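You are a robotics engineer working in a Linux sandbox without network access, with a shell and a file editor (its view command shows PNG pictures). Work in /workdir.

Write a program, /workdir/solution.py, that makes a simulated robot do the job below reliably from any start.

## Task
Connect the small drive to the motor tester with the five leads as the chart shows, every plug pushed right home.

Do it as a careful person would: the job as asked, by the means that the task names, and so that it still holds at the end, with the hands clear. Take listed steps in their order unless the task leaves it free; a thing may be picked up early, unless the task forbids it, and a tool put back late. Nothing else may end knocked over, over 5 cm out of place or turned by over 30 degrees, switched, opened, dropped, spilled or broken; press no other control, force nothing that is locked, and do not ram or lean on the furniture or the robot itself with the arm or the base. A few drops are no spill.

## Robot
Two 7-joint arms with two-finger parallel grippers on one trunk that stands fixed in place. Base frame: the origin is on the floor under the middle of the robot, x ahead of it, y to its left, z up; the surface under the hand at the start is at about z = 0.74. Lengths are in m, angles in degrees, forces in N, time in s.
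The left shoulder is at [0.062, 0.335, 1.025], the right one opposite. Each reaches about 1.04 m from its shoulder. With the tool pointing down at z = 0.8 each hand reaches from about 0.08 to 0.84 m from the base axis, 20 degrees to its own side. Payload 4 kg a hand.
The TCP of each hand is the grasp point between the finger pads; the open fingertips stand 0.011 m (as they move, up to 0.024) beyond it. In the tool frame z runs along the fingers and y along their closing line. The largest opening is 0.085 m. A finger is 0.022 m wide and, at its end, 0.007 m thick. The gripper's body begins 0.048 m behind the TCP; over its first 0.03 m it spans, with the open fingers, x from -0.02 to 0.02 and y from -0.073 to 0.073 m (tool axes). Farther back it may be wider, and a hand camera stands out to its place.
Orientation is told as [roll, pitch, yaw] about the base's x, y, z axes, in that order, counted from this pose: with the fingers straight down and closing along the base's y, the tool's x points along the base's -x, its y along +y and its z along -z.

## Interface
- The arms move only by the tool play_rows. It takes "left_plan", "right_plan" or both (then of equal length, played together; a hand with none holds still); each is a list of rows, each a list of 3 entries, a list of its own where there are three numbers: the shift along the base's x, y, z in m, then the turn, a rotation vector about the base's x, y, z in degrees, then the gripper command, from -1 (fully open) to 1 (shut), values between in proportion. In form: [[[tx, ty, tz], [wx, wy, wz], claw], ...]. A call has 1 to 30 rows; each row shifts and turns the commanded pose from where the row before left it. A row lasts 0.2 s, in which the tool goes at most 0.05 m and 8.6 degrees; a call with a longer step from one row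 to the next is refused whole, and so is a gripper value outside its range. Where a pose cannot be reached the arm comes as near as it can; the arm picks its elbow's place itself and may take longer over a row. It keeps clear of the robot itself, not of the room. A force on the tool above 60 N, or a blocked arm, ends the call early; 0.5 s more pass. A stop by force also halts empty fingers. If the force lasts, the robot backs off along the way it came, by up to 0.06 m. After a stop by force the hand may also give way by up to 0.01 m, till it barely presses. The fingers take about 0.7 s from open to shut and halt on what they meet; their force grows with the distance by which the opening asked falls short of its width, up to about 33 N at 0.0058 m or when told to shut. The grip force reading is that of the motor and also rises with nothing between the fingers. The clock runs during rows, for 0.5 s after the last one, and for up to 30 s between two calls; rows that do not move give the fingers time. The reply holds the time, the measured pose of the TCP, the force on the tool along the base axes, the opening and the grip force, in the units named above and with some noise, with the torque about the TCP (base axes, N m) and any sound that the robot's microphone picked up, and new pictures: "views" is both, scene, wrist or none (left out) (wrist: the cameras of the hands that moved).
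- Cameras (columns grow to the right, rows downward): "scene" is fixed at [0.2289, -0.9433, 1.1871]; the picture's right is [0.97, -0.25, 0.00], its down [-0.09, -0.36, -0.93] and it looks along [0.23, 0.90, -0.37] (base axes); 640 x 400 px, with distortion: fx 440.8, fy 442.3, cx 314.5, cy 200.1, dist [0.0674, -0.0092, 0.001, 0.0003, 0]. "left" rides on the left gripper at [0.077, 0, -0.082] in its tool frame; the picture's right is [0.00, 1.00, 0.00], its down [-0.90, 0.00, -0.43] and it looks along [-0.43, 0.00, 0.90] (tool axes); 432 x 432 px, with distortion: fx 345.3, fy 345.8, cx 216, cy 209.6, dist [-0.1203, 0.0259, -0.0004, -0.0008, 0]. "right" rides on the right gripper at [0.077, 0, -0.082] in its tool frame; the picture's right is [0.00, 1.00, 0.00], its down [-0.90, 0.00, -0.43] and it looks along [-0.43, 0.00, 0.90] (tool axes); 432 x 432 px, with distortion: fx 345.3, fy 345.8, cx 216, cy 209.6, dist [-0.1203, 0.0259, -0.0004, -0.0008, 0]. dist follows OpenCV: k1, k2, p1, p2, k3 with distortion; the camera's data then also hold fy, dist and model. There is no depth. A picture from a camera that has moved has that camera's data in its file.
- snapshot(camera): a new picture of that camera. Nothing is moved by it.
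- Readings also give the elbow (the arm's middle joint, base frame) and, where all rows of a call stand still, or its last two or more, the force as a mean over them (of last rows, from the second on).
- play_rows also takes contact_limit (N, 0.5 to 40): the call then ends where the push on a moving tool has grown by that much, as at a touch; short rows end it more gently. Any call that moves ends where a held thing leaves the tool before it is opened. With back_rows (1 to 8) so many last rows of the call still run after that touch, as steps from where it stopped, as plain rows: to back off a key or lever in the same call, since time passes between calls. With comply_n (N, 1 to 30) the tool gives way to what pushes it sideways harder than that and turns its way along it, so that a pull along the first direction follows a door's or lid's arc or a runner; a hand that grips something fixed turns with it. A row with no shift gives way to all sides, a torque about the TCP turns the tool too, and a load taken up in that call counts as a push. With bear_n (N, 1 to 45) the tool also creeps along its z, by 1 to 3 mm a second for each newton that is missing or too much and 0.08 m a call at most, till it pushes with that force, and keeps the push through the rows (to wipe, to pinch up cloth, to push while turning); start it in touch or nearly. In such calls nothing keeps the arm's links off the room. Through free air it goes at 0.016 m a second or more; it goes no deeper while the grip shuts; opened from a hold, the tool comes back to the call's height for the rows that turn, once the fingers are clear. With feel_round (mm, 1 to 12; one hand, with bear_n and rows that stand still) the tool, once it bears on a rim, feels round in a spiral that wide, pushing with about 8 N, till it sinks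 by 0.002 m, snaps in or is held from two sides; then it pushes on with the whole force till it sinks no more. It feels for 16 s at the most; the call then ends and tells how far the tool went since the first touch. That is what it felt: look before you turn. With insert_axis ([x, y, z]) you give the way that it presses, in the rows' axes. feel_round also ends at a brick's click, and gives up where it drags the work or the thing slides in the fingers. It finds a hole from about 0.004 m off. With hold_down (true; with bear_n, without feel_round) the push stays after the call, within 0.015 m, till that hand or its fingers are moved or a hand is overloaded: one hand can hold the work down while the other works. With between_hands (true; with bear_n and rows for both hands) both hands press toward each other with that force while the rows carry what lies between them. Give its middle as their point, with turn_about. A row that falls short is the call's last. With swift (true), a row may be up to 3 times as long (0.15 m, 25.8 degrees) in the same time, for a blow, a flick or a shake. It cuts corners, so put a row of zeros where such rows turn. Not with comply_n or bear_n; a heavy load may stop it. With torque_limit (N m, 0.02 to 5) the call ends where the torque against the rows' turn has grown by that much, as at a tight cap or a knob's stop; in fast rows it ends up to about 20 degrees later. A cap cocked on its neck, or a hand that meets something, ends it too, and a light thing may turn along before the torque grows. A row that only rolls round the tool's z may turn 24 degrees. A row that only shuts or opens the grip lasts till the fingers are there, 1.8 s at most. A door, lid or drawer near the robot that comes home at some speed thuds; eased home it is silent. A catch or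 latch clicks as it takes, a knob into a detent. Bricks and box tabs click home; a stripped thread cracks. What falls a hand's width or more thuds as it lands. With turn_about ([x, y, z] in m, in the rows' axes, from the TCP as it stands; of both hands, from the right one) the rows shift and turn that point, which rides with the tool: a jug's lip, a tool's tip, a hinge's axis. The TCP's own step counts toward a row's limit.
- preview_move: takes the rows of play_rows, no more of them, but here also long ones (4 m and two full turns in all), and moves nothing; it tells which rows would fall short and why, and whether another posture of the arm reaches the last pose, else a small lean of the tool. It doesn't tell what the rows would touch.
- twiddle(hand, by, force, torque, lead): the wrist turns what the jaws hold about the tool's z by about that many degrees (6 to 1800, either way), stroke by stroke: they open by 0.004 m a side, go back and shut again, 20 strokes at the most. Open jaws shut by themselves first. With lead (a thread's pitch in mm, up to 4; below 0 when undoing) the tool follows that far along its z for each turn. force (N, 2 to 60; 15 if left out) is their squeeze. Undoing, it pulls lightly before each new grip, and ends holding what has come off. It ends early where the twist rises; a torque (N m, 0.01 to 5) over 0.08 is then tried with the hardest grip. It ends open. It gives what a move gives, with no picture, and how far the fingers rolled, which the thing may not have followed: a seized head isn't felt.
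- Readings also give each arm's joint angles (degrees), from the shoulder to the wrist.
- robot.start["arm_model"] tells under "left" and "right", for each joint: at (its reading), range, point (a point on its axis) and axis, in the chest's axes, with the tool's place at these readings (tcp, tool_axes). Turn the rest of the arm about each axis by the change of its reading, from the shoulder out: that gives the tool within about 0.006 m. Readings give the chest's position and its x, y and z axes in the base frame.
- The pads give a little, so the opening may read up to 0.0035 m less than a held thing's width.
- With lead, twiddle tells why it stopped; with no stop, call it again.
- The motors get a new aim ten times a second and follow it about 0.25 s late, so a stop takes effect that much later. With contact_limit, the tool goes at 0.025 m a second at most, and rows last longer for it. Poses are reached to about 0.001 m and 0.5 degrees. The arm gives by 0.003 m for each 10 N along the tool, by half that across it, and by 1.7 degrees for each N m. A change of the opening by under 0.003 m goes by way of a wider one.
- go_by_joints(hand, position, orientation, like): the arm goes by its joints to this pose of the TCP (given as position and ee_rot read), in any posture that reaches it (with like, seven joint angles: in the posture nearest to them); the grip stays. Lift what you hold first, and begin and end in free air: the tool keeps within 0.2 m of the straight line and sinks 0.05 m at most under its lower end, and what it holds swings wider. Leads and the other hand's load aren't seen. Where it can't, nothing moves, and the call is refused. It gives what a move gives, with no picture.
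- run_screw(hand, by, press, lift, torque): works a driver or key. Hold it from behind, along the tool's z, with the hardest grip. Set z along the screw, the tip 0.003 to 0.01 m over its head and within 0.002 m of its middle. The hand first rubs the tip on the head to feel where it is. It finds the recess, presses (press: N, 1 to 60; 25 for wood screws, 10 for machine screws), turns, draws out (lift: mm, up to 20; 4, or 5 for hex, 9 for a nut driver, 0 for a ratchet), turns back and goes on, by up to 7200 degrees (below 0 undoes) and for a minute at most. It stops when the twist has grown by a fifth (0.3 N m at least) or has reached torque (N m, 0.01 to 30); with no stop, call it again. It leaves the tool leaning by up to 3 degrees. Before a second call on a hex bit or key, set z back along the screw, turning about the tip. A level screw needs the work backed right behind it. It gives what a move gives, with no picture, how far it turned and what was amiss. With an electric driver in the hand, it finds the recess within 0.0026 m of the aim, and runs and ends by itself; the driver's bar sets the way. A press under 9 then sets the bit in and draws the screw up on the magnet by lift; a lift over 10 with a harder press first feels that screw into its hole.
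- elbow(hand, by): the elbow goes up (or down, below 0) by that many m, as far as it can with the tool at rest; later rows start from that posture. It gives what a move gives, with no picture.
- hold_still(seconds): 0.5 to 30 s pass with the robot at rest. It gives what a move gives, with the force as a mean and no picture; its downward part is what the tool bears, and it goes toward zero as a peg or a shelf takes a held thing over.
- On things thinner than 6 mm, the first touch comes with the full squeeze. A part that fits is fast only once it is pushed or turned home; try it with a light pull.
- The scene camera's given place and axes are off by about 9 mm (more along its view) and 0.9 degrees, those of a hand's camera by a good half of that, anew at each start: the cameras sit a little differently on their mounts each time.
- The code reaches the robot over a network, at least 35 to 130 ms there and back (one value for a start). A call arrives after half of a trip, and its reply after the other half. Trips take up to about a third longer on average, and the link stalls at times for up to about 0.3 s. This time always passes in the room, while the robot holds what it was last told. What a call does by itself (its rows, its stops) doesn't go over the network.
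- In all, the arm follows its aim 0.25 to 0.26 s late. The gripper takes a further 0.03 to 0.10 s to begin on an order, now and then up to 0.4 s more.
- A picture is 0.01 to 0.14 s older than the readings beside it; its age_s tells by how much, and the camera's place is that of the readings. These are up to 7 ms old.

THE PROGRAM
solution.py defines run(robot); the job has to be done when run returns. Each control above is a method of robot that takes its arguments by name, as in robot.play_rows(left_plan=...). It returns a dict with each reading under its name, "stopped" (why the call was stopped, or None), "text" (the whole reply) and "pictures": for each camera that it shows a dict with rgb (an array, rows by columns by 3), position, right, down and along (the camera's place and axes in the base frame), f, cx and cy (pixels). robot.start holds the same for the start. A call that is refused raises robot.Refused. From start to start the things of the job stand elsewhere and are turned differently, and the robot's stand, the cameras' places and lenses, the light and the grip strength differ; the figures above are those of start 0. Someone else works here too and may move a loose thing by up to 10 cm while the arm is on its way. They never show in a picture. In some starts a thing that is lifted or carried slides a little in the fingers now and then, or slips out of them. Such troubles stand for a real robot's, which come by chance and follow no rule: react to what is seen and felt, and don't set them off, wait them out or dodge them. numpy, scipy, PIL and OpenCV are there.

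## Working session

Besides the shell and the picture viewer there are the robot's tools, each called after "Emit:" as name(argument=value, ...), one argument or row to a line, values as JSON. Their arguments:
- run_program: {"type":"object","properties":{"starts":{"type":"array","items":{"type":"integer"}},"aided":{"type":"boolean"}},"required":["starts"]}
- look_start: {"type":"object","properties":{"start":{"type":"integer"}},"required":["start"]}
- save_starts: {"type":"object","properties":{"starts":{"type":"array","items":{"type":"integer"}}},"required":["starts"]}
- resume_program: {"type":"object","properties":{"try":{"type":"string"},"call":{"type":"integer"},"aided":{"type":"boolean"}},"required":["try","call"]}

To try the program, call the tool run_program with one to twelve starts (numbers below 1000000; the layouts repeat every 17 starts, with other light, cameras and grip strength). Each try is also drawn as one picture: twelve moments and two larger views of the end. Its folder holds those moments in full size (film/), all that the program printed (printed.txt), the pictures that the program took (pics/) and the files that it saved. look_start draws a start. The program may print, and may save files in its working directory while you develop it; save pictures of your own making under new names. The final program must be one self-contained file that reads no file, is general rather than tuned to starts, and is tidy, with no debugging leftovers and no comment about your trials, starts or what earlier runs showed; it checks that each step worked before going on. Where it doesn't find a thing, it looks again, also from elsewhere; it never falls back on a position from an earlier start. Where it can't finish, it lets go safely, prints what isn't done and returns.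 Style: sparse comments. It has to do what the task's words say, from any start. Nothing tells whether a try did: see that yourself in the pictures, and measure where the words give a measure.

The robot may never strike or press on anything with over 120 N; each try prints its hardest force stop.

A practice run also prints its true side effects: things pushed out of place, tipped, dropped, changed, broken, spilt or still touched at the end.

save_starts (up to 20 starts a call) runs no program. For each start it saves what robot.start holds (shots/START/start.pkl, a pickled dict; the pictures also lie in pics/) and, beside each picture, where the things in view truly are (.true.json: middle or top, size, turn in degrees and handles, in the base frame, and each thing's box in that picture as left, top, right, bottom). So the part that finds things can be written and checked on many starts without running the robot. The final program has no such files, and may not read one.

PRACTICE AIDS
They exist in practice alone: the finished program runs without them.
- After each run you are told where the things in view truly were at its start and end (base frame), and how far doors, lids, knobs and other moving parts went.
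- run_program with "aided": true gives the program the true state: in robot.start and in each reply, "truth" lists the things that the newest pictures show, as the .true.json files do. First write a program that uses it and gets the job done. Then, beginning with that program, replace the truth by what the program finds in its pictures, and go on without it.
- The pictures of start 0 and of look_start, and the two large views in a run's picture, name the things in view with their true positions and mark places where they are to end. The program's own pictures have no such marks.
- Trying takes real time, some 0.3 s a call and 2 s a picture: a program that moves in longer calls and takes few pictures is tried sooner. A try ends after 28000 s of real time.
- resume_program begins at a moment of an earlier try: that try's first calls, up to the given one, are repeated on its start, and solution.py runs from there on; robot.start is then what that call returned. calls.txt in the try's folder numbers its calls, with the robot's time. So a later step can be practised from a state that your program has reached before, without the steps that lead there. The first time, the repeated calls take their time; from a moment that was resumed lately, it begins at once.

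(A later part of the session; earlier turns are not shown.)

```bash
cd /workdir && cat src/b_panel.py src/c_chart.py; cat dev/rec.py dev/prep.py dev/build.sh dev/mv.sh dev/lib.py dev/mkset.py dev/t_res.py; ls runs
```

```text
class Panel:
    """A box's front with its row of five sockets; its x points into the box."""

    def __init__(self, centre, yaw):
        self.centre, self.yaw = centre, yaw
        self.frame = turn(yaw=yaw)
        self.sockets = self.at(lattice(0, SOCKET_PITCH * np.arange(2, -3, -1), 0))
        self.glyphs = []

    def at(self, local):
        return self.centre + np.asarray(local) @ self.frame.T

    def local(self, points):
        return (points - self.centre) @ self.frame


def upright_ring(count):
    return heading(np.arange(count) * 360 / count)[:, [2, 0, 1]]


def disc_contrast(view, centres, frame):
    """How well a dark upright disc on a light ground fits at each centre."""
    grey, contrast = view.grey(), 1.0
    for spoke in upright_ring(8) @ frame.T:
        inner = look_up(grey, view.project(centres + 0.7 * SOCKET_RADIUS * spoke))
        outer = look_up(grey, view.project(centres + 1.3 * SOCKET_RADIUS * spoke))
        contrast = np.minimum(contrast, (outer - inner) / (outer + 10))
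    return np.maximum(contrast, 0)


def find_panels(view):
    """Rows of five sockets in a view from above, as (score, panel)."""
    found, step = [], 0.002
    for height in BENCH_Z + SOCKET_HEIGHT + np.array([0, -0.015, 0.015]):
        centres = lattice(np.arange(0.3, 0.9, step), view.eye[1] + span(0.4, step), height)
        contrast = cv2.dilate(disc_contrast(view, centres, np.eye(3)), np.ones((1, 3)))
        for yaw in span(21, 1.5):
            offsets = np.outer(range(-2, 3), heading(yaw + 90)[:2]) * SOCKET_PITCH / step
            discs = [np.roll(contrast, offset, (0, 1)) for offset in offsets.round().astype(int)]
            score = np.min(discs, 0) + np.mean(discs, 0)
            score[np.min(discs, 0) < 0.1] = 0
            best = np.unravel_index(score.argmax(), score.shape)
            if score[best] > 0.45:
                found.append((score[best], Panel(centres[best], yaw)))
    return found


def measure_socket(view, panel, index):
    """The pixel of a socket's middle, or None where it is not seen whole."""
    window = lattice(0, span(0.02, 0.0005), span(0.02, 0.0005)) @ panel.frame.T
    centres = panel.sockets[index] + window
    contrast = cv2.GaussianBlur(disc_contrast(view, centres, panel.frame), (0, 0), 2)
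    if contrast.max() < 0.15:
        return None
    centre = centres.reshape(-1, 3)[contrast.argmax()]
    spokes = upright_ring(48)
    radii = SOCKET_RADIUS + span(0.0025, 0.0001)
    for _ in range(3):
        points = centre + (spokes @ panel.frame.T)[:, None] * radii[:, None]
        profiles = look_up(view.grey(), view.project(points))
        dark, light = np.median(profiles[:, :8]), profiles[:, -5:].mean(1, keepdims=True)
        edge = radii[-1 - (profiles < (dark + light) / 2)[:, ::-1].argmax(1)]
        terms = np.column_stack([spokes[:, 1:], np.ones(len(spokes))])
        circle = np.linalg.lstsq(terms, edge, rcond=None)[0]
        centre = centre + panel.frame[:, 1:] @ circle[:2]
    if np.std(terms @ circle - edge) > 0.0004 or abs(circle[2] - SOCKET_RADIUS) > 0.001:
        return None
    return view.project(centre)


def adjust(panel, mount, sightings):
    """The panel's pose and the camera's mounting error that best explain the sightings."""
    scale = np.repeat([0.004, 0.008], 3)

    def errors(x):
        sockets = Panel(x[6:9], x[9]).sockets
        misses = [(View(picture, x[:6]).project(sockets[list(seen)]) - list(seen.values())).ravel()
                  for picture, seen in sightings]
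        return np.concatenate(misses + [0.2 * x[:6] / scale])

    fit = least_squares(errors, np.r_[mount, panel.centre, panel.yaw], loss="soft_l1",
                        f_scale=0.5, x_scale=np.r_[scale, scale[:3], 1])
    return Panel(fit.x[6:9], fit.x[9]), fit.x[:6], np.std(fit.fun[:-6])


def panel_tint(panel, views):
    """The camera's colour cast, from the bare metal between the sockets."""
    bare = panel.at(lattice(0, SOCKET_PITCH * (np.arange(4) - 1.5), span(0.008, 0.002)))
    return np.median([look_up(view.tones(), view.project(bare)) for view in views], (0, 1, 2))


def calibrate(arm, panel):
    """Look at a panel from several sides to fix both it and the hand's camera."""
    outlooks = [(0.28, -15, 5, 0), (0.24, -20, 45, 0), (0.24, -36, 0, -8), (0.24, -18, -18, 0),
                (0.24, 5, 20, 10), (0.22, -5, 0, 7), (0.27, -30, 25, 0), (0.26, -10, -10, 5)]
    sightings, views = [], []
    for count, (distance, pitch, yaw, above) in enumerate(outlooks, 1):
        view = arm.look_at(panel.centre, distance, pitch, panel.yaw + arm.side * yaw, above)
        seen = {i: pixel for i in range(5) if (pixel := measure_socket(view, panel, i)) is not None}
        if len(seen) < 3:
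            continue
        sightings.append((view.picture, seen))
        panel, arm.mount, error = adjust(panel, arm.mount, sightings)
        if count >= 6 and len(sightings) >= 5 and error < 0.6:
            views = [View(picture, arm.mount) for picture, _ in sightings]
            arm.tint = panel_tint(panel, views)
            panel.glyphs = panel_glyphs(panel, views)
            return panel
    raise Stuck(f"the {arm.name} row of sockets could not be measured")


def hue_share(tones, colour, ground=0.0):
    """How far each pixel is on the way from the ground's colour (0) to a lead's (1)."""
    hue, ratios = np.float32(HUES[colour]) - ground, tones[..., :2] - ground
    along, across = ratios @ hue, np.abs(ratios @ np.float32([hue[1], -hue[0]]))
    return np.where(across < 0.5 * along, along / (hue @ hue), 0)


def glyph(patch):
    """A label's lettering at a standard size, and its log aspect ratio."""
    paper = np.percentile(patch, 80)
    ink = np.clip((paper - patch) / max(paper - patch.min(), 1), 0, 1).astype(np.float32)
    bold = cv2.GaussianBlur(ink, (0, 0), 3.5)
    _, parts = cv2.connectedComponents(np.uint8(bold > 0.3 * bold.max()))
    rim = np.concatenate([parts[:, 0], parts[:, -1]])
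    middle = len(patch) // 2
    strong = parts[middle][bold[middle] > 0.6 * bold.max()]
    places = np.argwhere(np.isin(parts, np.setdiff1d(strong, rim)) & (ink > 0.45))[:, ::-1]
    if len(places) < 30:
        return None
    low, high = np.percentile(places, [1, 99], axis=0)
    grid = lattice(span(0.6, 0.04), span(0.6, 0.04), 0)[..., :2]
    shape = look_up(ink, (low + high) / 2 + grid * (high - low))
    shape = cv2.GaussianBlur(shape, (0, 0), 1.2) - cv2.GaussianBlur(shape, (0, 0), 5)
    return shape.ravel() / np.linalg.norm(shape), np.log(np.divide(*(high - low + 1)))


def panel_glyphs(panel, views):
    """The labels over the sockets, from the view that faces them best."""
    view = max(views, key=lambda v: -panel.local(v.eye)[0] / norm(panel.local(v.eye)))
    window = lattice(0, -span(0.026, 0.0004), 0.026 - span(0.014, 0.0004)).swapaxes(0, 1)
    return [glyph(look_up(view.grey(), view.project(socket + window @ panel.frame.T)))
            for socket in panel.sockets]


def chart_bar(view, colour):
    """The left and right end of a colour's bar on the chart, in pixels."""
    count, parts = cv2.connectedComponents(np.uint8(hue_share(view.tones(), colour) > 0.45))
    for part in sorted(range(1, count), key=lambda i: -np.sum(parts == i))[:4]:
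        places = np.argwhere(parts == part)[:, ::-1]
        if len(places) < 300 or not view.contains(places).all():
            continue
        spread, axes = np.linalg.eigh(np.cov(places.T))
        width, length = np.sqrt(12 * spread)
        if 8 < length / width < 25 and len(places) > 0.9 * width * length:
            half = axes[:, 1] * np.sign(axes[0, 1]) * length / 2
            return places.mean(0) + half, places.mean(0) - half
    return None


def read_chart(view, panels):
    """For each panel, the socket that each colour belongs in; None if it is not clear."""
    bars = [chart_bar(view, colour) for colour in HUES]
    if any(bar is None for bar in bars):
        return None
    bars = np.float32(bars)
    corners = bars[[bars[:, 0, 1].argmax(), bars[:, 0, 1].argmin()]].reshape(4, 2)
    to_pixels = cv2.getPerspectiveTransform(np.float32([[0, 0], [1, 0], [0, 1], [1, 1]]), corners)
    rows = cv2.perspectiveTransform(bars, np.linalg.inv(to_pixels))[..., 1].mean(1)
    pitch, wiring = np.median(np.diff(np.sort(rows))), []
    for panel, column in zip(panels, (-0.275, 1.275)):
        labels = []
        for row in rows:
            window = lattice(column + span(0.2, 0.0025), row + pitch * (span(0.4, 0.011) - 0.07), 0)
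            pixels = cv2.perspectiveTransform(window[..., :2].swapaxes(0, 1), to_pixels)
            labels.append(glyph(look_up(view.grey(), pixels)))
        if None in labels or None in panel.glyphs:
            return None
        fit = np.array([[a[0] @ b[0] - 0.5 * abs(a[1] - b[1]) for b in panel.glyphs] for a in labels])
        orders = sorted(itertools.permutations(range(5)), key=lambda o: -fit[range(4), o[:4]].sum())
        best, second = (fit[range(4), order[:4]] for order in orders[:2])
        if best.min() < 0.5 or best.sum() - second.sum() < 0.15:
            return None
        wiring.append(dict(zip(COLOURS, orders[0])))
    return wiring



import pickle as _pk, time as _tm
class _Rec:
    def __init__(s, robot):
        s._r=robot; s.start=robot.start; s.Refused=robot.Refused; s.n=0; s.log=[('start',{},dict(robot.start))]; s.f=open('moves.txt','w')
    def __getattr__(s,name):
        fn=getattr(s._r,name)
        def call(**kw):
            t=_tm.time()
            try: r=fn(**kw)
            except s.Refused as e:
                print('REFUSED',name,e); s.log.append((name,kw,None)); raise
            s.n+=1; s.log.append((name,kw,dict(r)))
            if r.get('pictures'): _T[:]=(_T+[r.get('truth') or []])[-2:]
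            hs=[h for h in ('left','right') if h+'_plan' in kw or kw.get('hand')==h]
            extra=[l[:110] for l in r['text'].split('\n') if not l.startswith(('left_','right_','chest','time_s')) and 'joints allow' not in l]
            print(s.n,name,r.get('time_s'),f'({_tm.time()-t:.0f})',{k:v for k,v in kw.items() if not k.endswith('plan') and name=='play_rows'} or '',*[x for h in hs for x in [h[0]]+[r[h+'_'+k] for k in ('position','ee_rot','contact_force','width')]+[[round(j) for j in r[h+'_joint angles']]]],extra or '',file=s.f,flush=True)
            return r
        return call
_run=run
_T=[]; _N=[0]
np.set_printoptions(precision=4,suppress=True,linewidth=200,legacy='1.25')
def CMP(plug):
    T=[t for L in _T[::-1] for t in L if t['name']==plug.colour+' plug']
    if not T: return ''
    c=plug.at([0.0005 if plug.colour=='white' else 0.003,0,0])
    t=min(T,key=lambda t:norm(np.array(t['centre'])-c)-0.03*(t in _T[-1]))
    return f"[err {((c-t['centre'])@plug.frame*1000).round(1)} dyaw {(plug.yaw-t['yaw'])%180-90:.1f} pitch {plug.pitch:.1f} tilt {t.get('tilt')}]"
def SURVEY(job,b,loose):
    _N[0]+=1
    im=np.ascontiguousarray(np.clip(np.einsum('kxy,kc->xyc',b.leads,[[0,0,255],[0,220,255],[0,200,0],[255,90,40],[255,255,255]])+job.is_open(b.points)[...,None]*40,0,255).astype(np.uint8))
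    px=lambda p:tuple(int(v) for v in (p-b.points[0,0])[1::-1]*1000)
    for p in loose.values(): cv2.arrowedLine(im,px(p.centre),px(p.at([0.05,0,0])),(255,0,255),2)
    cv2.imwrite(f'map{_N[0]:02d}.png',im[::-1,::-1])
    T=[t for L in _T for t in L]
    bad=[(k,p.centre) for k,p in loose.items() if T and not any(t['name']==p.colour+' plug' and norm(p.centre-t['centre'])<0.012 for t in T)]
    print('SURVEY',_N[0],'edge',round(job.edge,3),'missing',[k for k in job.unseated() if k not in loose],'BAD' if bad else '',bad or '')
_print=print
def run(robot):
    global print
    rec=_Rec(robot)
    def print(*a,**k):
        _print(*a,**k)
        if 'file' not in k: _print('>>>',*a,file=rec.f,flush=True)
    try: _run(rec)
    finally:
        for _,_,r in rec.log:
            if r and r.get('pictures'):
                r['pictures']={c:dict(p,rgb=cv2.imencode('.png',np.ascontiguousarray(p['rgb']))[1].tobytes()) for c,p in r['pictures'].items()}
        _pk.dump(rec.log,open('log.pkl','wb'))
import sys; sys.path.insert(0,'/workdir/dev')
from lib import *
import os
SRC=''.join(open(f).read() for f in sorted(glob.glob('/workdir/src/*.py')))
open('/tmp/all_src.py','w').write(SRC)
exec(compile(SRC,'/tmp/all_src.py','exec'))
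PX=[.56,.56,.61,.66,.51,.61,.61,.66,.66,.61,.61,.61,.56,.61,.56,.66,.61]
MY=[-.1,0,-.1,-.1,.05,-.1,.05,-.1,0,-.15,0,-.05,-.05,0,0,-.1,0]
def recal(run,log):
    k=int(run.split('start')[1])%17; out={}
    for h,s in (('left',1),('right',-1)):
        pics=[r['pictures'][h] for n,_,r in log[1:28] if r and n=='play_rows' and h in (r.get('pictures') or {}) and r[h+'_position'][2]<0.99 and r[h+'_width']>0.08][:6]
        panel=Panel(np.array([PX[k],MY[k]+s*.15,.797]),0); mount=np.zeros(6); S=[]
        for p in pics:
            v=View(p,mount); seen={i:q for i in range(5) if (q:=measure_socket(v,panel,i)) is not None}
            if len(seen)>2: S.append((p,seen)); panel,mount,err=adjust(panel,mount,S)
        out[h]=(panel,mount,[View(p,mount) for p,_ in S])
    return out
def true_plugs(r):
    out=[]
    for t in r.get('truth') or []:
        if t['name'].endswith('plug'): out.append(t)
    return out
def compare(plug,T):
    T=[t for t in T if t['name'].startswith(plug.colour)]
    if not T: return 'no truth'
    c=plug.at([0.0005 if plug.colour=='white' else 0.003,0,0])
    t=min(T,key=lambda t:norm(np.array(t['centre'])-c))
    return f"err {((c-t['centre'])@plug.frame*1000).round(1)} dyaw {(plug.yaw-t['yaw'])%180-90:.1f} yaw {plug.yaw:.0f} pitch {plug.pitch:.1f} tilt {t.get('tilt')}"
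PAL=np.array([[255,0,0],[255,220,0],[0,200,0],[40,90,255],[255,255,255]])
def paint(b):
    im=np.einsum('kxy,kc->xyc',b.leads,PAL)+b.top[...,None]*40
    return np.ascontiguousarray(np.clip(im,0,255).astype(np.uint8))
def draw(plug,view,im=None):
    im=cv2.resize(view.rgb,None,fx=3,fy=3,interpolation=cv2.INTER_CUBIC)
    P=view.project(plug.at(outline(plug,view)[0]))
    for p in P: cv2.circle(im,tuple(np.round(p*3+1).astype(int).tolist()),1,(255,0,255),-1)
    c=np.clip((P.mean(0)*3).astype(int),[150,260],[1296-150,1296-260])
    return im[c[1]-260:c[1]+260,c[0]-150:c[0]+150][::-1,::-1]
cd /workdir
if [ "$1" = final ]; then cat src/*.py | grep -v '#DBG' > solution.py; else cat src/*.py $1 dev/rec.py > solution.py; fi
python3 -m py_compile solution.py && wc -l solution.py
# usage: mv.sh run from_survey to_survey
sed -n "/SURVEY $2 /,/SURVEY $3 /p" /workdir/runs/$1/moves.txt | sed -e 's/play_rows //' -e "s/{'views': 'wrist'}/V/" -e "s/'views': 'wrist'/V/" -e "s/'contact_limit': /CL/" -e 's/ hand): the force on the tool changed by as much as was asked[^]"'"'"']*/ touch/' -e 's/stopped in row/row/' -E -e 's/ \[-?[0-9]+(, -?[0-9]+){6}\]//' | cut -c1-${4:-200}
import pickle, cv2, numpy as np, glob, sys
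np.set_printoptions(precision=4,suppress=True,linewidth=170)
def load(run):
    log=pickle.load(open(run+'/log.pkl','rb'))
    for _,_,r in log:
        if r and r.get('pictures'):
            r['pictures']={c:dict(p,rgb=cv2.imdecode(np.frombuffer(p['rgb'],np.uint8),1)) for c,p in r['pictures'].items()}
    return log
def tile(ims,cols,out='/tmp/a.png',sc=1):
    ims=[cv2.resize(i,None,fx=sc,fy=sc,interpolation=cv2.INTER_AREA if sc<1 else cv2.INTER_CUBIC) for i in ims]
    ims=[np.dstack([i]*3) if i.ndim==2 else i for i in ims]
    H=max(i.shape[0] for i in ims);W=max(i.shape[1] for i in ims)
    ims=[cv2.copyMakeBorder(i,0,H-i.shape[0]+2,0,W-i.shape[1]+2,0) for i in ims]
    while len(ims)%cols: ims.append(ims[0]*0)
    cv2.imwrite(out,np.vstack([np.hstack(ims[i:i+cols]) for i in range(0,len(ims),cols)])[...,::-1])
def tag(im,t):
    im=np.ascontiguousarray(im).copy(); cv2.putText(im,str(t),(4,16),0,0.55,(255,255,0),1); return im
if __name__=='__main__':
    log=load(sys.argv[1]); a,b=int(sys.argv[2]),int(sys.argv[3])
    ims=[tag(p['rgb'][::-1,::-1],f'{i} {c}') for i,(_,_,r) in enumerate(log) if a<=i<=b and r and r.get('pictures') for c,p in r['pictures'].items() if c!='scene']
    tile(ims,int(sys.argv[4]) if len(sys.argv)>4 else 4,sc=float(sys.argv[5]) if len(sys.argv)>5 else 1)
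exec(open('/workdir/dev/prep.py').read())
# collects (kind, colour, truth plug, [(picture,mount,tint)], reply) samples
def tplug(t,yaw_hint):
    yaw=t['yaw']+90; yaw=yaw_hint+((yaw-yaw_hint+90)%180-90); col=t['name'].split()[0]
    return (col,np.array(t['centre'])-heading(float(yaw))*(0.0005 if col=='white' else 0.003)+[0,0,0.0003],0.0,float(yaw))
for run in sys.argv[1:]:
    log=load(run); C=recal(run,log); S=[]
    cal={h:(m,panel_tint(pn,vs)) for h,(pn,m,vs) in C.items()}; prev=None
    for i,(n,k,r) in enumerate(log):
        if not r or i<22 or n!='play_rows' or not r.get('pictures'): prev=None; continue
        h=list(r['pictures'])[0]; pos=np.array(r[h+'_position']); rot=r[h+'_ee_rot']; pv=(r['pictures'][h],*cal[h]); T=true_plugs(r)
        if not T: continue
        t=min(T,key=lambda t:norm((t['centre']-pos)[:2])); meta=dict(run=run,i=i,pos=pos,rot=rot,tilt=t['tilt'],width=r[h+'_width'])
        if r[h+'_width']<0.02: S.append(('hold',tplug(t,rot[2]),[pv],meta))
        elif prev is not None and pos[2]<0.9: S.append(('hover',tplug(min(T,key=lambda t:norm((t['centre']-(pos+ppos)/2)[:2])),rot[2]),[prev,pv],meta))
        elif prev is not None and pos[2]<1.0:
            for t in T:
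                if t['centre'][2]>0.79 and abs(t['centre'][1]-pos[1])<0.125: S.append(('check',tplug(t,0),[prev,pv],meta))
        prev=pv if r[h+'_width']>0.02 else None; ppos=pos
    pickle.dump(S,open('dev/set_'+run.split('/')[-1]+'.pkl','wb')); print(run,Counter(s[0] for s in S))
exec(open('/workdir/dev/prep.py').read())
from collections import defaultdict
S=[s for f in sorted(glob.glob('dev/set_*')) for s in pickle.load(open(f,'rb'))]
R=defaultdict(list); E=defaultdict(list); rng=np.random.default_rng(1)
for kind,p,V,m in S:
    V=[View(*v) for v in V]; p=Plug(*p); w=p.colour=='white'
    if kind=='hold': p=p._replace(pitch=m['rot'][1])
    if abs(m['tilt']-90+p.pitch)>0.8 or (kind=='check' and m['i']>300 and not w) or (kind=='hover' and p.centre[2]>0.76): continue
    wp=kind!='check'
    q,sh=fit_plug(p,V,[.001,.001,0,0,1],wp)
    for v in V:
        P,N,pin=outline(q,v,wp); t=span(3,0.25); px=v.project(q.at(P))[:,None]+N[:,None]*t[:,None]
        pr=np.where(pin[:,None],*[look_up(cv2.GaussianBlur(standing_out(v,c),(0,0),0.7),px) for c in ('white' if w else 'yellow',p.colour)])
        g=pr[:,:-4]-pr[:,4:]; off=t[2:-2][g.argmax(1)]*norm(q.centre-v.eye)/345*1000
        for a,n,o,gm,pi in zip(P,N,off,g.max(1),pin):
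            if gm>0.04: R[kind,w,'pin' if pi else 'relief' if a[0]<-0.0171 else 'body','front' if n[1]>0.7 else 'rear' if n[1]<-0.6 else 'side'].append(o)
    sp={'hover':(0.004,0.002,0.003,4,3),'hold':(0.004,0.0004,0.003,5,0.7),'check':(0.005,0.0007,0.0007,0.7,1)}[kind]
    d=rng.normal(size=5)*sp*0.6
    f,sh=fit_plug(Plug(q.colour,q.at(d[:3]),q.pitch+d[3],q.yaw+d[4]),V,sp,wp); tip=[PLUG_FACE+p.pin,0,0]
    E[kind,w].append([*(q.local(f.centre)*1000),f.pitch-q.pitch,f.yaw-q.yaw,(f.at(tip)-q.at(tip))[2]*1000,sh])
if len(sys.argv)<2:
  for k in sorted(R): print(k,len(R[k]),round(np.mean(R[k]),2))
for k in sorted(E): e=np.array(E[k]); print(k,len(e),'mean',e.mean(0).round(2),'sd',e.std(0).round(2),'minshare',e[:,-1].min().round(2))
002_start0
003_start0
004_start0
006_start9
007_start1007
007_start17
007_start24
008_start0
008_start7
```

View /workdir/start0/pics/000_scene.png

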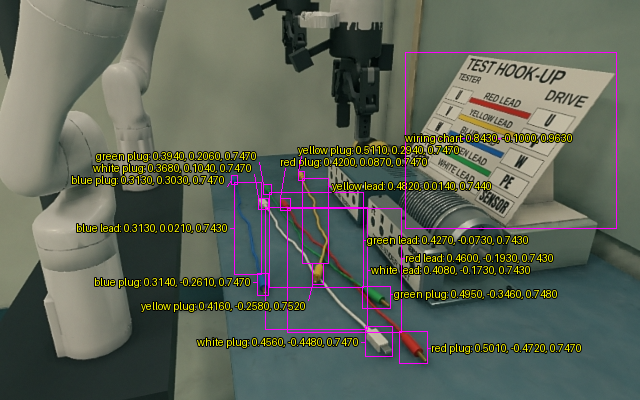

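```bash
cd /workdir && ls runs/008_start0 runs/008_start7 | head -120; cat runs/008_start0/printed.txt | cut -c1-220; cat dev/lay.py; cat dev/t_bench.py
```

```text
runs/008_start0:
calls.txt
film
film.png
log.pkl
map01.png
map02.png
map03.png
map04.png
map05.png
map06.png
map07.png
map08.png
map09.png
map10.png
map11.png
map12.png
map13.png
map14.png
map15.png
map16.png
map17.png
map18.png
map19.png
map20.png
map21.png
moves.txt
pics
printed.txt
solution.py

runs/008_start7:
calls.txt
film
film.png
log.pkl
map01.png
map02.png
map03.png
map04.png
map05.png
map06.png
map07.png
map08.png
map09.png
map10.png
map11.png
map12.png
map13.png
map14.png
map15.png
map16.png
map17.png
map18.png
map19.png
map20.png
map21.png
map22.png
map23.png
map24.png
map25.png
map26.png
map27.png
map28.png
map29.png
map30.png
map31.png
map32.png
map33.png
map34.png
map35.png
map36.png
map37.png
map38.png
map39.png
map40.png
map41.png
map42.png
map43.png
map44.png
map45.png
map46.png
map47.png
map48.png
map49.png
map50.png
map51.png
map52.png
map53.png
map54.png
map55.png
map56.png
map57.png
map58.png
map59.png
map60.png
map61.png
map62.png
map63.png
map64.png
map65.png
map66.png
moves.txt
pics
printed.txt
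solution.py
SURVEY 1 edge 0.316 missing []  
solution.py:647: RuntimeWarning: divide by zero encountered in scalar divide
  chain[i + 1] = chain[i] + offset * min(1, link / norm(offset))
drag ('blue', 0) [0.313  0.3001 0.7475] cost 0.3100000059604645 [0.313  0.2561 0.7695] 0 0.11284522209637647 [ 0.02   -0.0346  0.    ]
SURVEY 2 edge 0.316 missing []  
drag ('green', 1) [ 0.494  -0.3419  0.7475] cost 1.6365425420850808 [ 0.4744 -0.2916  0.7695] 0 0.11284522209637647 [-0.1545 -0.0414  0.    ]
SURVEY 3 edge 0.316 missing []  
drag ('blue', 1) [ 0.297  -0.2869  0.7475] cost 2.4207926678657534 [ 0.3074 -0.1636  0.7695] 0 0.11284522209637647 [-0.0181  0.0676  0.    ]
SURVEY 4 edge 0.316 missing []  
next ('yellow', 0) [0.511  0.2841 0.7475] 84 0.3757847397765473
inspect 1.4997063 [1.0, 0.9357142857142857] (0.0, 0.0) [err [ 0.  -0.7  1.1] dyaw 0.4 pitch 4.6 tilt 90]
hold 0.8805970149253731 was [ 0.0043 -0.     -0.0173] 4.63858981449236 [err [0.7 0.2 0.5] dyaw 0.0 pitch -0.2 tilt 95] now [err [ 3.9  0.4 -2.2] dyaw 0.2 pitch -4.9 tilt 95]
depth 0.003176137754918549
depth 0.015809967183144622
short -0.0028984072723943245
SURVEY 5 edge 0.316 missing []  
next ('yellow', 1) [ 0.345  -0.2949  0.7475] -134 0.5736121291321647
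inspect 1.5 [0.9928571428571429, 0.9130434782608695] (0.22545454545454546, 0.0) [err [ 0.7 -0.7  0.6] dyaw 0.4 pitch 6.5 tilt 90]
hold 0.8507462686567164 was [ 0.0041 -0.     -0.0207] 6.539031799147939 [err [ 1.  -0.4 -0.2] dyaw -5.7 pitch 0.2 tilt 96] now [err [ 2.  -0.6 -1.8] dyaw -5.9 pitch -5.4 tilt 96]
depth 0.006978241966937217
short -0.0020194562678482776
SURVEY 6 edge 0.316 missing []  
next ('green', 0) [0.399  0.1621 0.7475] 84 0.8411846135872041
inspect 1.5 [1.0, 0.6] (0.0, 0.0) [err [ 0.1 -0.6  0.8] dyaw 0.6 pitch 4.7 tilt 90]
hold 0.8805970149253731 was [ 0.0035 -0.     -0.0192] 4.725056521521145 [err [ 0.8 -0.  -0.1] dyaw 0.0 pitch -0.1 tilt 95] now [err [ 3.4  0.  -1.5] dyaw 0.2 pitch -5.0 tilt 95]
depth 0.006812372183832684
short -0.0026485720139532085
SURVEY 7 edge 0.316 missing []  
next ('green', 1) [ 0.369  -0.3859  0.7475] -58 0.6100547528316826
inspect 1.5 [0.9496402877697842, 0.6388888888888888] (0.31636363636363635, 0.0) [err [ 0.4 -0.3 -0.7] dyaw -0.1 pitch 6.4 tilt 88]
hold 0.8769230769230769 was [ 0.0046  0.     -0.0222] 6.403186045029208 [err [ 0.6 -0.5 -0.3] dyaw -0.1 pitch -0.1 tilt 95] now [err [ 1.  -0.6 -0.3] dyaw -0.2 pitch -4.1 tilt 95]
depth 0.00728568227656846
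short -0.001805219280660724
SURVEY 8 edge 0.316 missing []  
next ('white', 0) [0.368  0.0661 0.7475] 72 0.9760274856712859
inspect 1.5 [0.9926470588235294, 0.8194444444444444] (0.0, 0.0) [err [ 0.1 -0.7  1.3] dyaw 0.3 pitch 6.2 tilt 90]
SURVEY 9 edge 0.316 missing []  
next ('white', 0) [0.361  0.0881 0.7475] 84 1.0162907918180495
inspect 1.5 [0.9927007299270073, 0.8194444444444444] (0.0, 0.0) [err [-0.2 -0.1  0.4] dyaw -0.0 pitch 6.7 tilt 90]
hold 0.890625 was [ 0.004   0.     -0.0173] 6.697466221530863 [err [ 0.2 -0.1 -0.1] dyaw 0.2 pitch -0.0 tilt 97] now [err [ 4.1 -0.1 -2.9] dyaw 0.6 pitch -7.5 tilt 97]
depth 0.005352787278411226
short -0.003463583346558498
SURVEY 10 edge 0.316 missing []  
next ('white', 1) [ 0.375  -0.4369  0.7475] -74 0.4357091800842955
inspect 1.4991212 [0.9411764705882353, 0.7816901408450704] (0.06181818181818182, 0.0) [err [ 0.4 -0.4  0.3] dyaw -0.1 pitch 6.5 tilt 90]
hold 0.71875 was [ 0.003   0.     -0.0221] 6.502629830645475 [err [ 0.1  0.4 -0.8] dyaw 0.2 pitch 0.2 tilt 96] now [err [ 2.1  0.2 -3.2] dyaw 0.0 pitch -6.2 tilt 96]
depth 0.0027296866518129966
depth 0.011373576805976282
short -0.002307876987142925
SURVEY 11 edge 0.316 missing []  
next ('red', 1) [ 0.435  -0.4799  0.7475] -54 0.7120580424296634
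inspect 1.4998667 [1.0, 0.8652482269503546] (0.0, 0.0) [err [ 0.3 -0.3  0.6] dyaw 0.3 pitch 5.1 tilt 90]
hold 0.7910447761194029 was [ 0.0039  0.     -0.0165] 5.072250220730679 [err [ 0.1 -0.1 -0.3] dyaw 0.0 pitch -0.0 tilt 95] now [err [ 1.4 -0.4 -2.2] dyaw 0.0 pitch -5.6 tilt 95]
depth 0.007077117213804913
short -0.0022127471006914874
SURVEY 12 edge 0.316 missing [('red', 0)]  
next ('blue', 0) [0.352  0.3281 0.7475] 72 1.2224387464268396
inspect 1.5 [1.0, 0.5928571428571429] (0.0, 0.0) [err [ 0.3 -0.2  1.6] dyaw -0.2 pitch 5.2 tilt 90]
hold 0.8656716417910447 was [ 0.0038  0.     -0.0173] 5.180882951512407 [err [-0.3 -0.1  1.4] dyaw -0.2 pitch 0.2 tilt 95] now [err [ 2.6  0.2 -0.6] dyaw 0.1 pitch -5.2 tilt 95]
depth 0.002608490244546426
depth 0.015812623936861548
short -0.002495736035190505
SURVEY 13 edge 0.316 missing [('red', 0)]  
next ('blue', 1) [ 0.295  -0.2399  0.7475] -64 -0.07677612557904379
inspect 1.4700375 [1.0, 0.5683453237410072] (0.0, 0.0) [err [ 0.8 -0.2 -0.2] dyaw 0.2 pitch 5.2 tilt 90]
hold 0.7846153846153846 was [ 0.0049 -0.     -0.0185] 5.224059596082301 [err [ 0.3 -0.5 -0.8] dyaw -0.1 pitch -0.2 tilt 96] now [err [ 0.3 -0.6 -0.5] dyaw -0.2 pitch -3.9 tilt 96]
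depth 0.006138789372988879
short -0.0011438417182122566
SURVEY 14 edge 0.316 missing [('red', 0)]  
SURVEY 15 edge 0.316 missing []  
next ('red', 0) [0.428  0.0531 0.7475] 84 10.173971311857882
inspect 0.9987922 [0.8857142857142857, 0.6549295774647887] (0.14363636363636365, 0.4628099173553719) [err [ 0.1 -0.6  1.9] dyaw -0.1 pitch 4.5 tilt 90]
SURVEY 16 edge 0.316 missing [('red', 0)]  
SURVEY 17 edge 0.316 missing []  
next ('red', 0) [0.428  0.0541 0.7475] 84 10.17368248017846
drag ('red', 0) [0.428  0.0541 0.7475] cost 3.819968491522013 [0.4293 0.0007 0.7695] 0 0.11284522209637647 [ 0.  -0.1  0. ]
SURVEY 18 edge 0.316 missing []  
next ('red', 0) [ 0.449  -0.0019  0.7475] 36 0.19560499179758706
inspect 1.4859414 [0.9214285714285714, 0.762589928057554] (0.18, 0.0) [err [ 0.5 -0.4  1.1] dyaw 0.2 pitch 5.4 tilt 90]
SURVEY 19 edge 0.316 missing [('red', 0)]  
SURVEY 20 edge 0.316 missing [('red', 0)]  
SURVEY 21 edge 0.316 missing []  
next ('red', 0) [ 0.479  -0.0219  0.7475] 10 0.07334997924425057
inspect 1.3770096 [1.0, 0.8642857142857143] (0.2927272727272727, 0.0) [err [0.8 0.1 1.7] dyaw 0.8 pitch 5.5 tilt 90]
hold 0.8676470588235294 was [ 0.0036  0.     -0.0218] 5.5342964379571695 [err [ 0.3 -0.2  0.3] dyaw 0.3 pitch -0.2 tilt 98] now [err [ 3.2  0.2 -2.1] dyaw 0.2 pitch -7.8 tilt 98]
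depth 0.003054292549651875
depth 0.016134563635232746
short -0.003108401734308607
check red 0 0.6714285714285714 [ 0.0007 -0.0002 -0.0002] [err [ 0.9 -0.1  1. ] dyaw 0.2 pitch -0.0 tilt 90]
check yellow 0 0.6834532374100719 [ 0.0005 -0.0005 -0.0002] [err [ 0.9 -0.4  1. ] dyaw -0.5 pitch -0.0 tilt 90]
check green 0 0.6857142857142857 [ 0.0003 -0.0001 -0.0001] [err [ 0.8 -0.   1.1] dyaw -0.0 pitch 0.1 tilt 91]
check blue 0 0.6857142857142857 [ 0.0006 -0.0002 -0.0001] [err [ 1.  -0.1  1.1] dyaw 0.1 pitch 0.0 tilt 90]
check white 0 0.7669172932330827 [-0.0011 -0.0005 -0.0016] [err [ 0.  -0.3  0.7] dyaw -0.3 pitch 0.4 tilt 92]
check red 1 0.6857142857142857 [ 0.0008  0.0001 -0.0001] [err [0.4 0.2 0.6] dyaw -0.0 pitch -0.0 tilt 90]
check yellow 1 0.6834532374100719 [ 0.0009  0.0001 -0.0002] [err [0.7 0.2 0.5] dyaw 0.0 pitch -0.1 tilt 90]
check green 1 0.6808510638297872 [ 0.0006 -0.0002 -0.0002] [err [-0.1 -0.1  0.5] dyaw 0.3 pitch 0.1 tilt 90]
check blue 1 0.6857142857142857 [ 0.0007 -0.     -0.0001] [err [0.1 0.1 0.6] dyaw 0.2 pitch 0.1 tilt 90]
check white 1 0.6466165413533834 [-0.0004  0.0009 -0.0013] [err [-0.   0.  -0.6] dyaw 2.1 pitch 0.8 tilt 90]
All five leads are connected as the chart shows, and every plug is home.
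import pickle, numpy as np, cv2, json
src=open('dev/ba0.py').read(); exec(src[:src.index('for h,P0 in')])
X,Y=np.meshgrid(np.arange(0.75,0.2,-0.001),np.arange(0.52,-0.58,-0.001),indexing='ij')
def samp(pic,img,off):
    uv=proj(pic,np.zeros(10),np.stack([X+off[0],Y+off[1],X*0+off[2]],-1).reshape(-1,3)).reshape(*X.shape,2).astype(np.float32)
    return cv2.remap(img,uv[...,0],uv[...,1],cv2.INTER_LINEAR)
ims=[]
for s in range(17):
    d=pickle.load(open(f'shots/{s}/start.pkl','rb'))
    out=[];tops=[]
    for h in ('left','right'):
        pic=d['pictures'][h]; g=cv2.cvtColor(pic['rgb'],cv2.COLOR_RGB2GRAY).astype(np.float32)
        an=np.arange(8)*np.pi/4
        i=np.array([samp(pic,g,[0,0.0075*np.cos(a),0.797+0.0075*np.sin(a)]) for a in an]); o=np.array([samp(pic,g,[0,0.015*np.cos(a),0.797+0.014*np.sin(a)]) for a in an])
        D=np.clip((o-i).min(0)/(o.mean(0)+10),-0.0,1)
        S=sum(np.roll(D,45*k,1) for k in range(-2,3)); k=np.unravel_index(S.argmax(),S.shape)
        out.append((round(X[k],3),round(Y[k],3),round(float(S[k]),2))); tops.append(samp(pic,pic['rgb'],[0,0,0.745]))
    T={}
    for c in ('scene','left','right'):
        for t in json.load(open(f'shots/{s}/pics/000_{c}.true.json'))['things']:
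            if 'plug' in t['name']: T[(t['name'],tuple(t['centre']))]=t
    px=np.mean([o[0] for o in out]); mid=np.mean([o[1] for o in out])
    print(s,np.array(out).tolist(),[(t['name'][0],round(float(px-t['centre'][0]),3),round(float(t['centre'][1]-mid),2)) for t in T.values() if px-t['centre'][0]<0.075])
    im=np.where((Y>mid)[...,None],*tops).copy(); cv2.putText(im,str(s),(10,40),0,1.3,(255,255,0),2)
    ims.append(cv2.resize(im,None,fx=0.55,fy=0.55,interpolation=cv2.INTER_AREA))
ims.append(ims[0]*0)
cv2.imwrite('/tmp/a.png',np.vstack([np.hstack(ims[i:i+3]) for i in range(0,18,3)])[...,::-1])
exec(open('/workdir/dev/prep.py').read())
import time
ims=[];hs=[]
for run in sys.argv[1:]:
    log=load(run); C=recal(run,log); V={}
    mk={h:(lambda p,m=m,t=panel_tint(pn,vs):View(p,m,t)) for h,(pn,m,vs) in C.items()}
    mid=(C['left'][0].centre+C['right'][0].centre)/2; T=[]
    for n,k,r in log[1:]:
        for h in (r.get('pictures') or {}):
            if r[h+'_position'][2]>1.1 and r[h+'_ee_rot'][1]>3: V[h]=mk[h](r['pictures'][h]); T+=true_plugs(r)
    is_open=lambda p:(p[...,0]<mid[0]-0.003)|((np.abs(p[...,1]-mid[1])>0.31)&(p[...,0]<mid[0]+0.12))
    t=time.time(); b=Bench(list(V.values()),mid-[0.15,0,0],0.56,1.2,is_open); print(run,'t',time.time()-t)
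    for c in COLOURS:
        for s,p in b.find_plugs(c): print(f'  {c:7s} {s:.2f}',p.centre[:2],compare(p,T))
    print('t',time.time()-t); ims.append(paint(b)[::-1,::-1])
    for n,k,r in log[1:]:
        for h in (r.get('pictures') or {}):
            if r[h+'_width']<0.03:
                v=mk[h](r['pictures'][h]); b=Bench([v],r[h+'_position'],0.2,0.2,is_open)
                s,p=min([f for c in COLOURS for f in b.find_plugs(c)],key=lambda f:norm(f[1].centre-r[h+'_position']))
                t=time.time(); q,ok=fit_plug(p,[v],[.002,.002,0,0,3])
                print(f'  hover {p.colour:7s} {s:.2f}',compare(p,true_plugs(r)),'|',round(ok,2),compare(q,true_plugs(r)),round(time.time()-t,2)); hs.append(draw(q,v))
tile(ims,1); tile(hs,7,'/tmp/b.png',0.8)
```

```bash
cd /workdir && python3 dev/lay.py >/dev/null; cp /tmp/a.png /tmp/lay.png; python3 -c "
import cv2,numpy as np
ims=[cv2.resize(cv2.imread(f'runs/008_start0/map{i:02d}.png'),None,fx=0.5,fy=0.5,interpolation=cv2.INTER_AREA) for i in (1,4,6,8,11,12,15,18)]
cv2.imwrite('/tmp/b.png',np.vstack([np.hstack(ims[i:i+2]) for i in range(0,8,2)]))"
```

```text
(no output)
```

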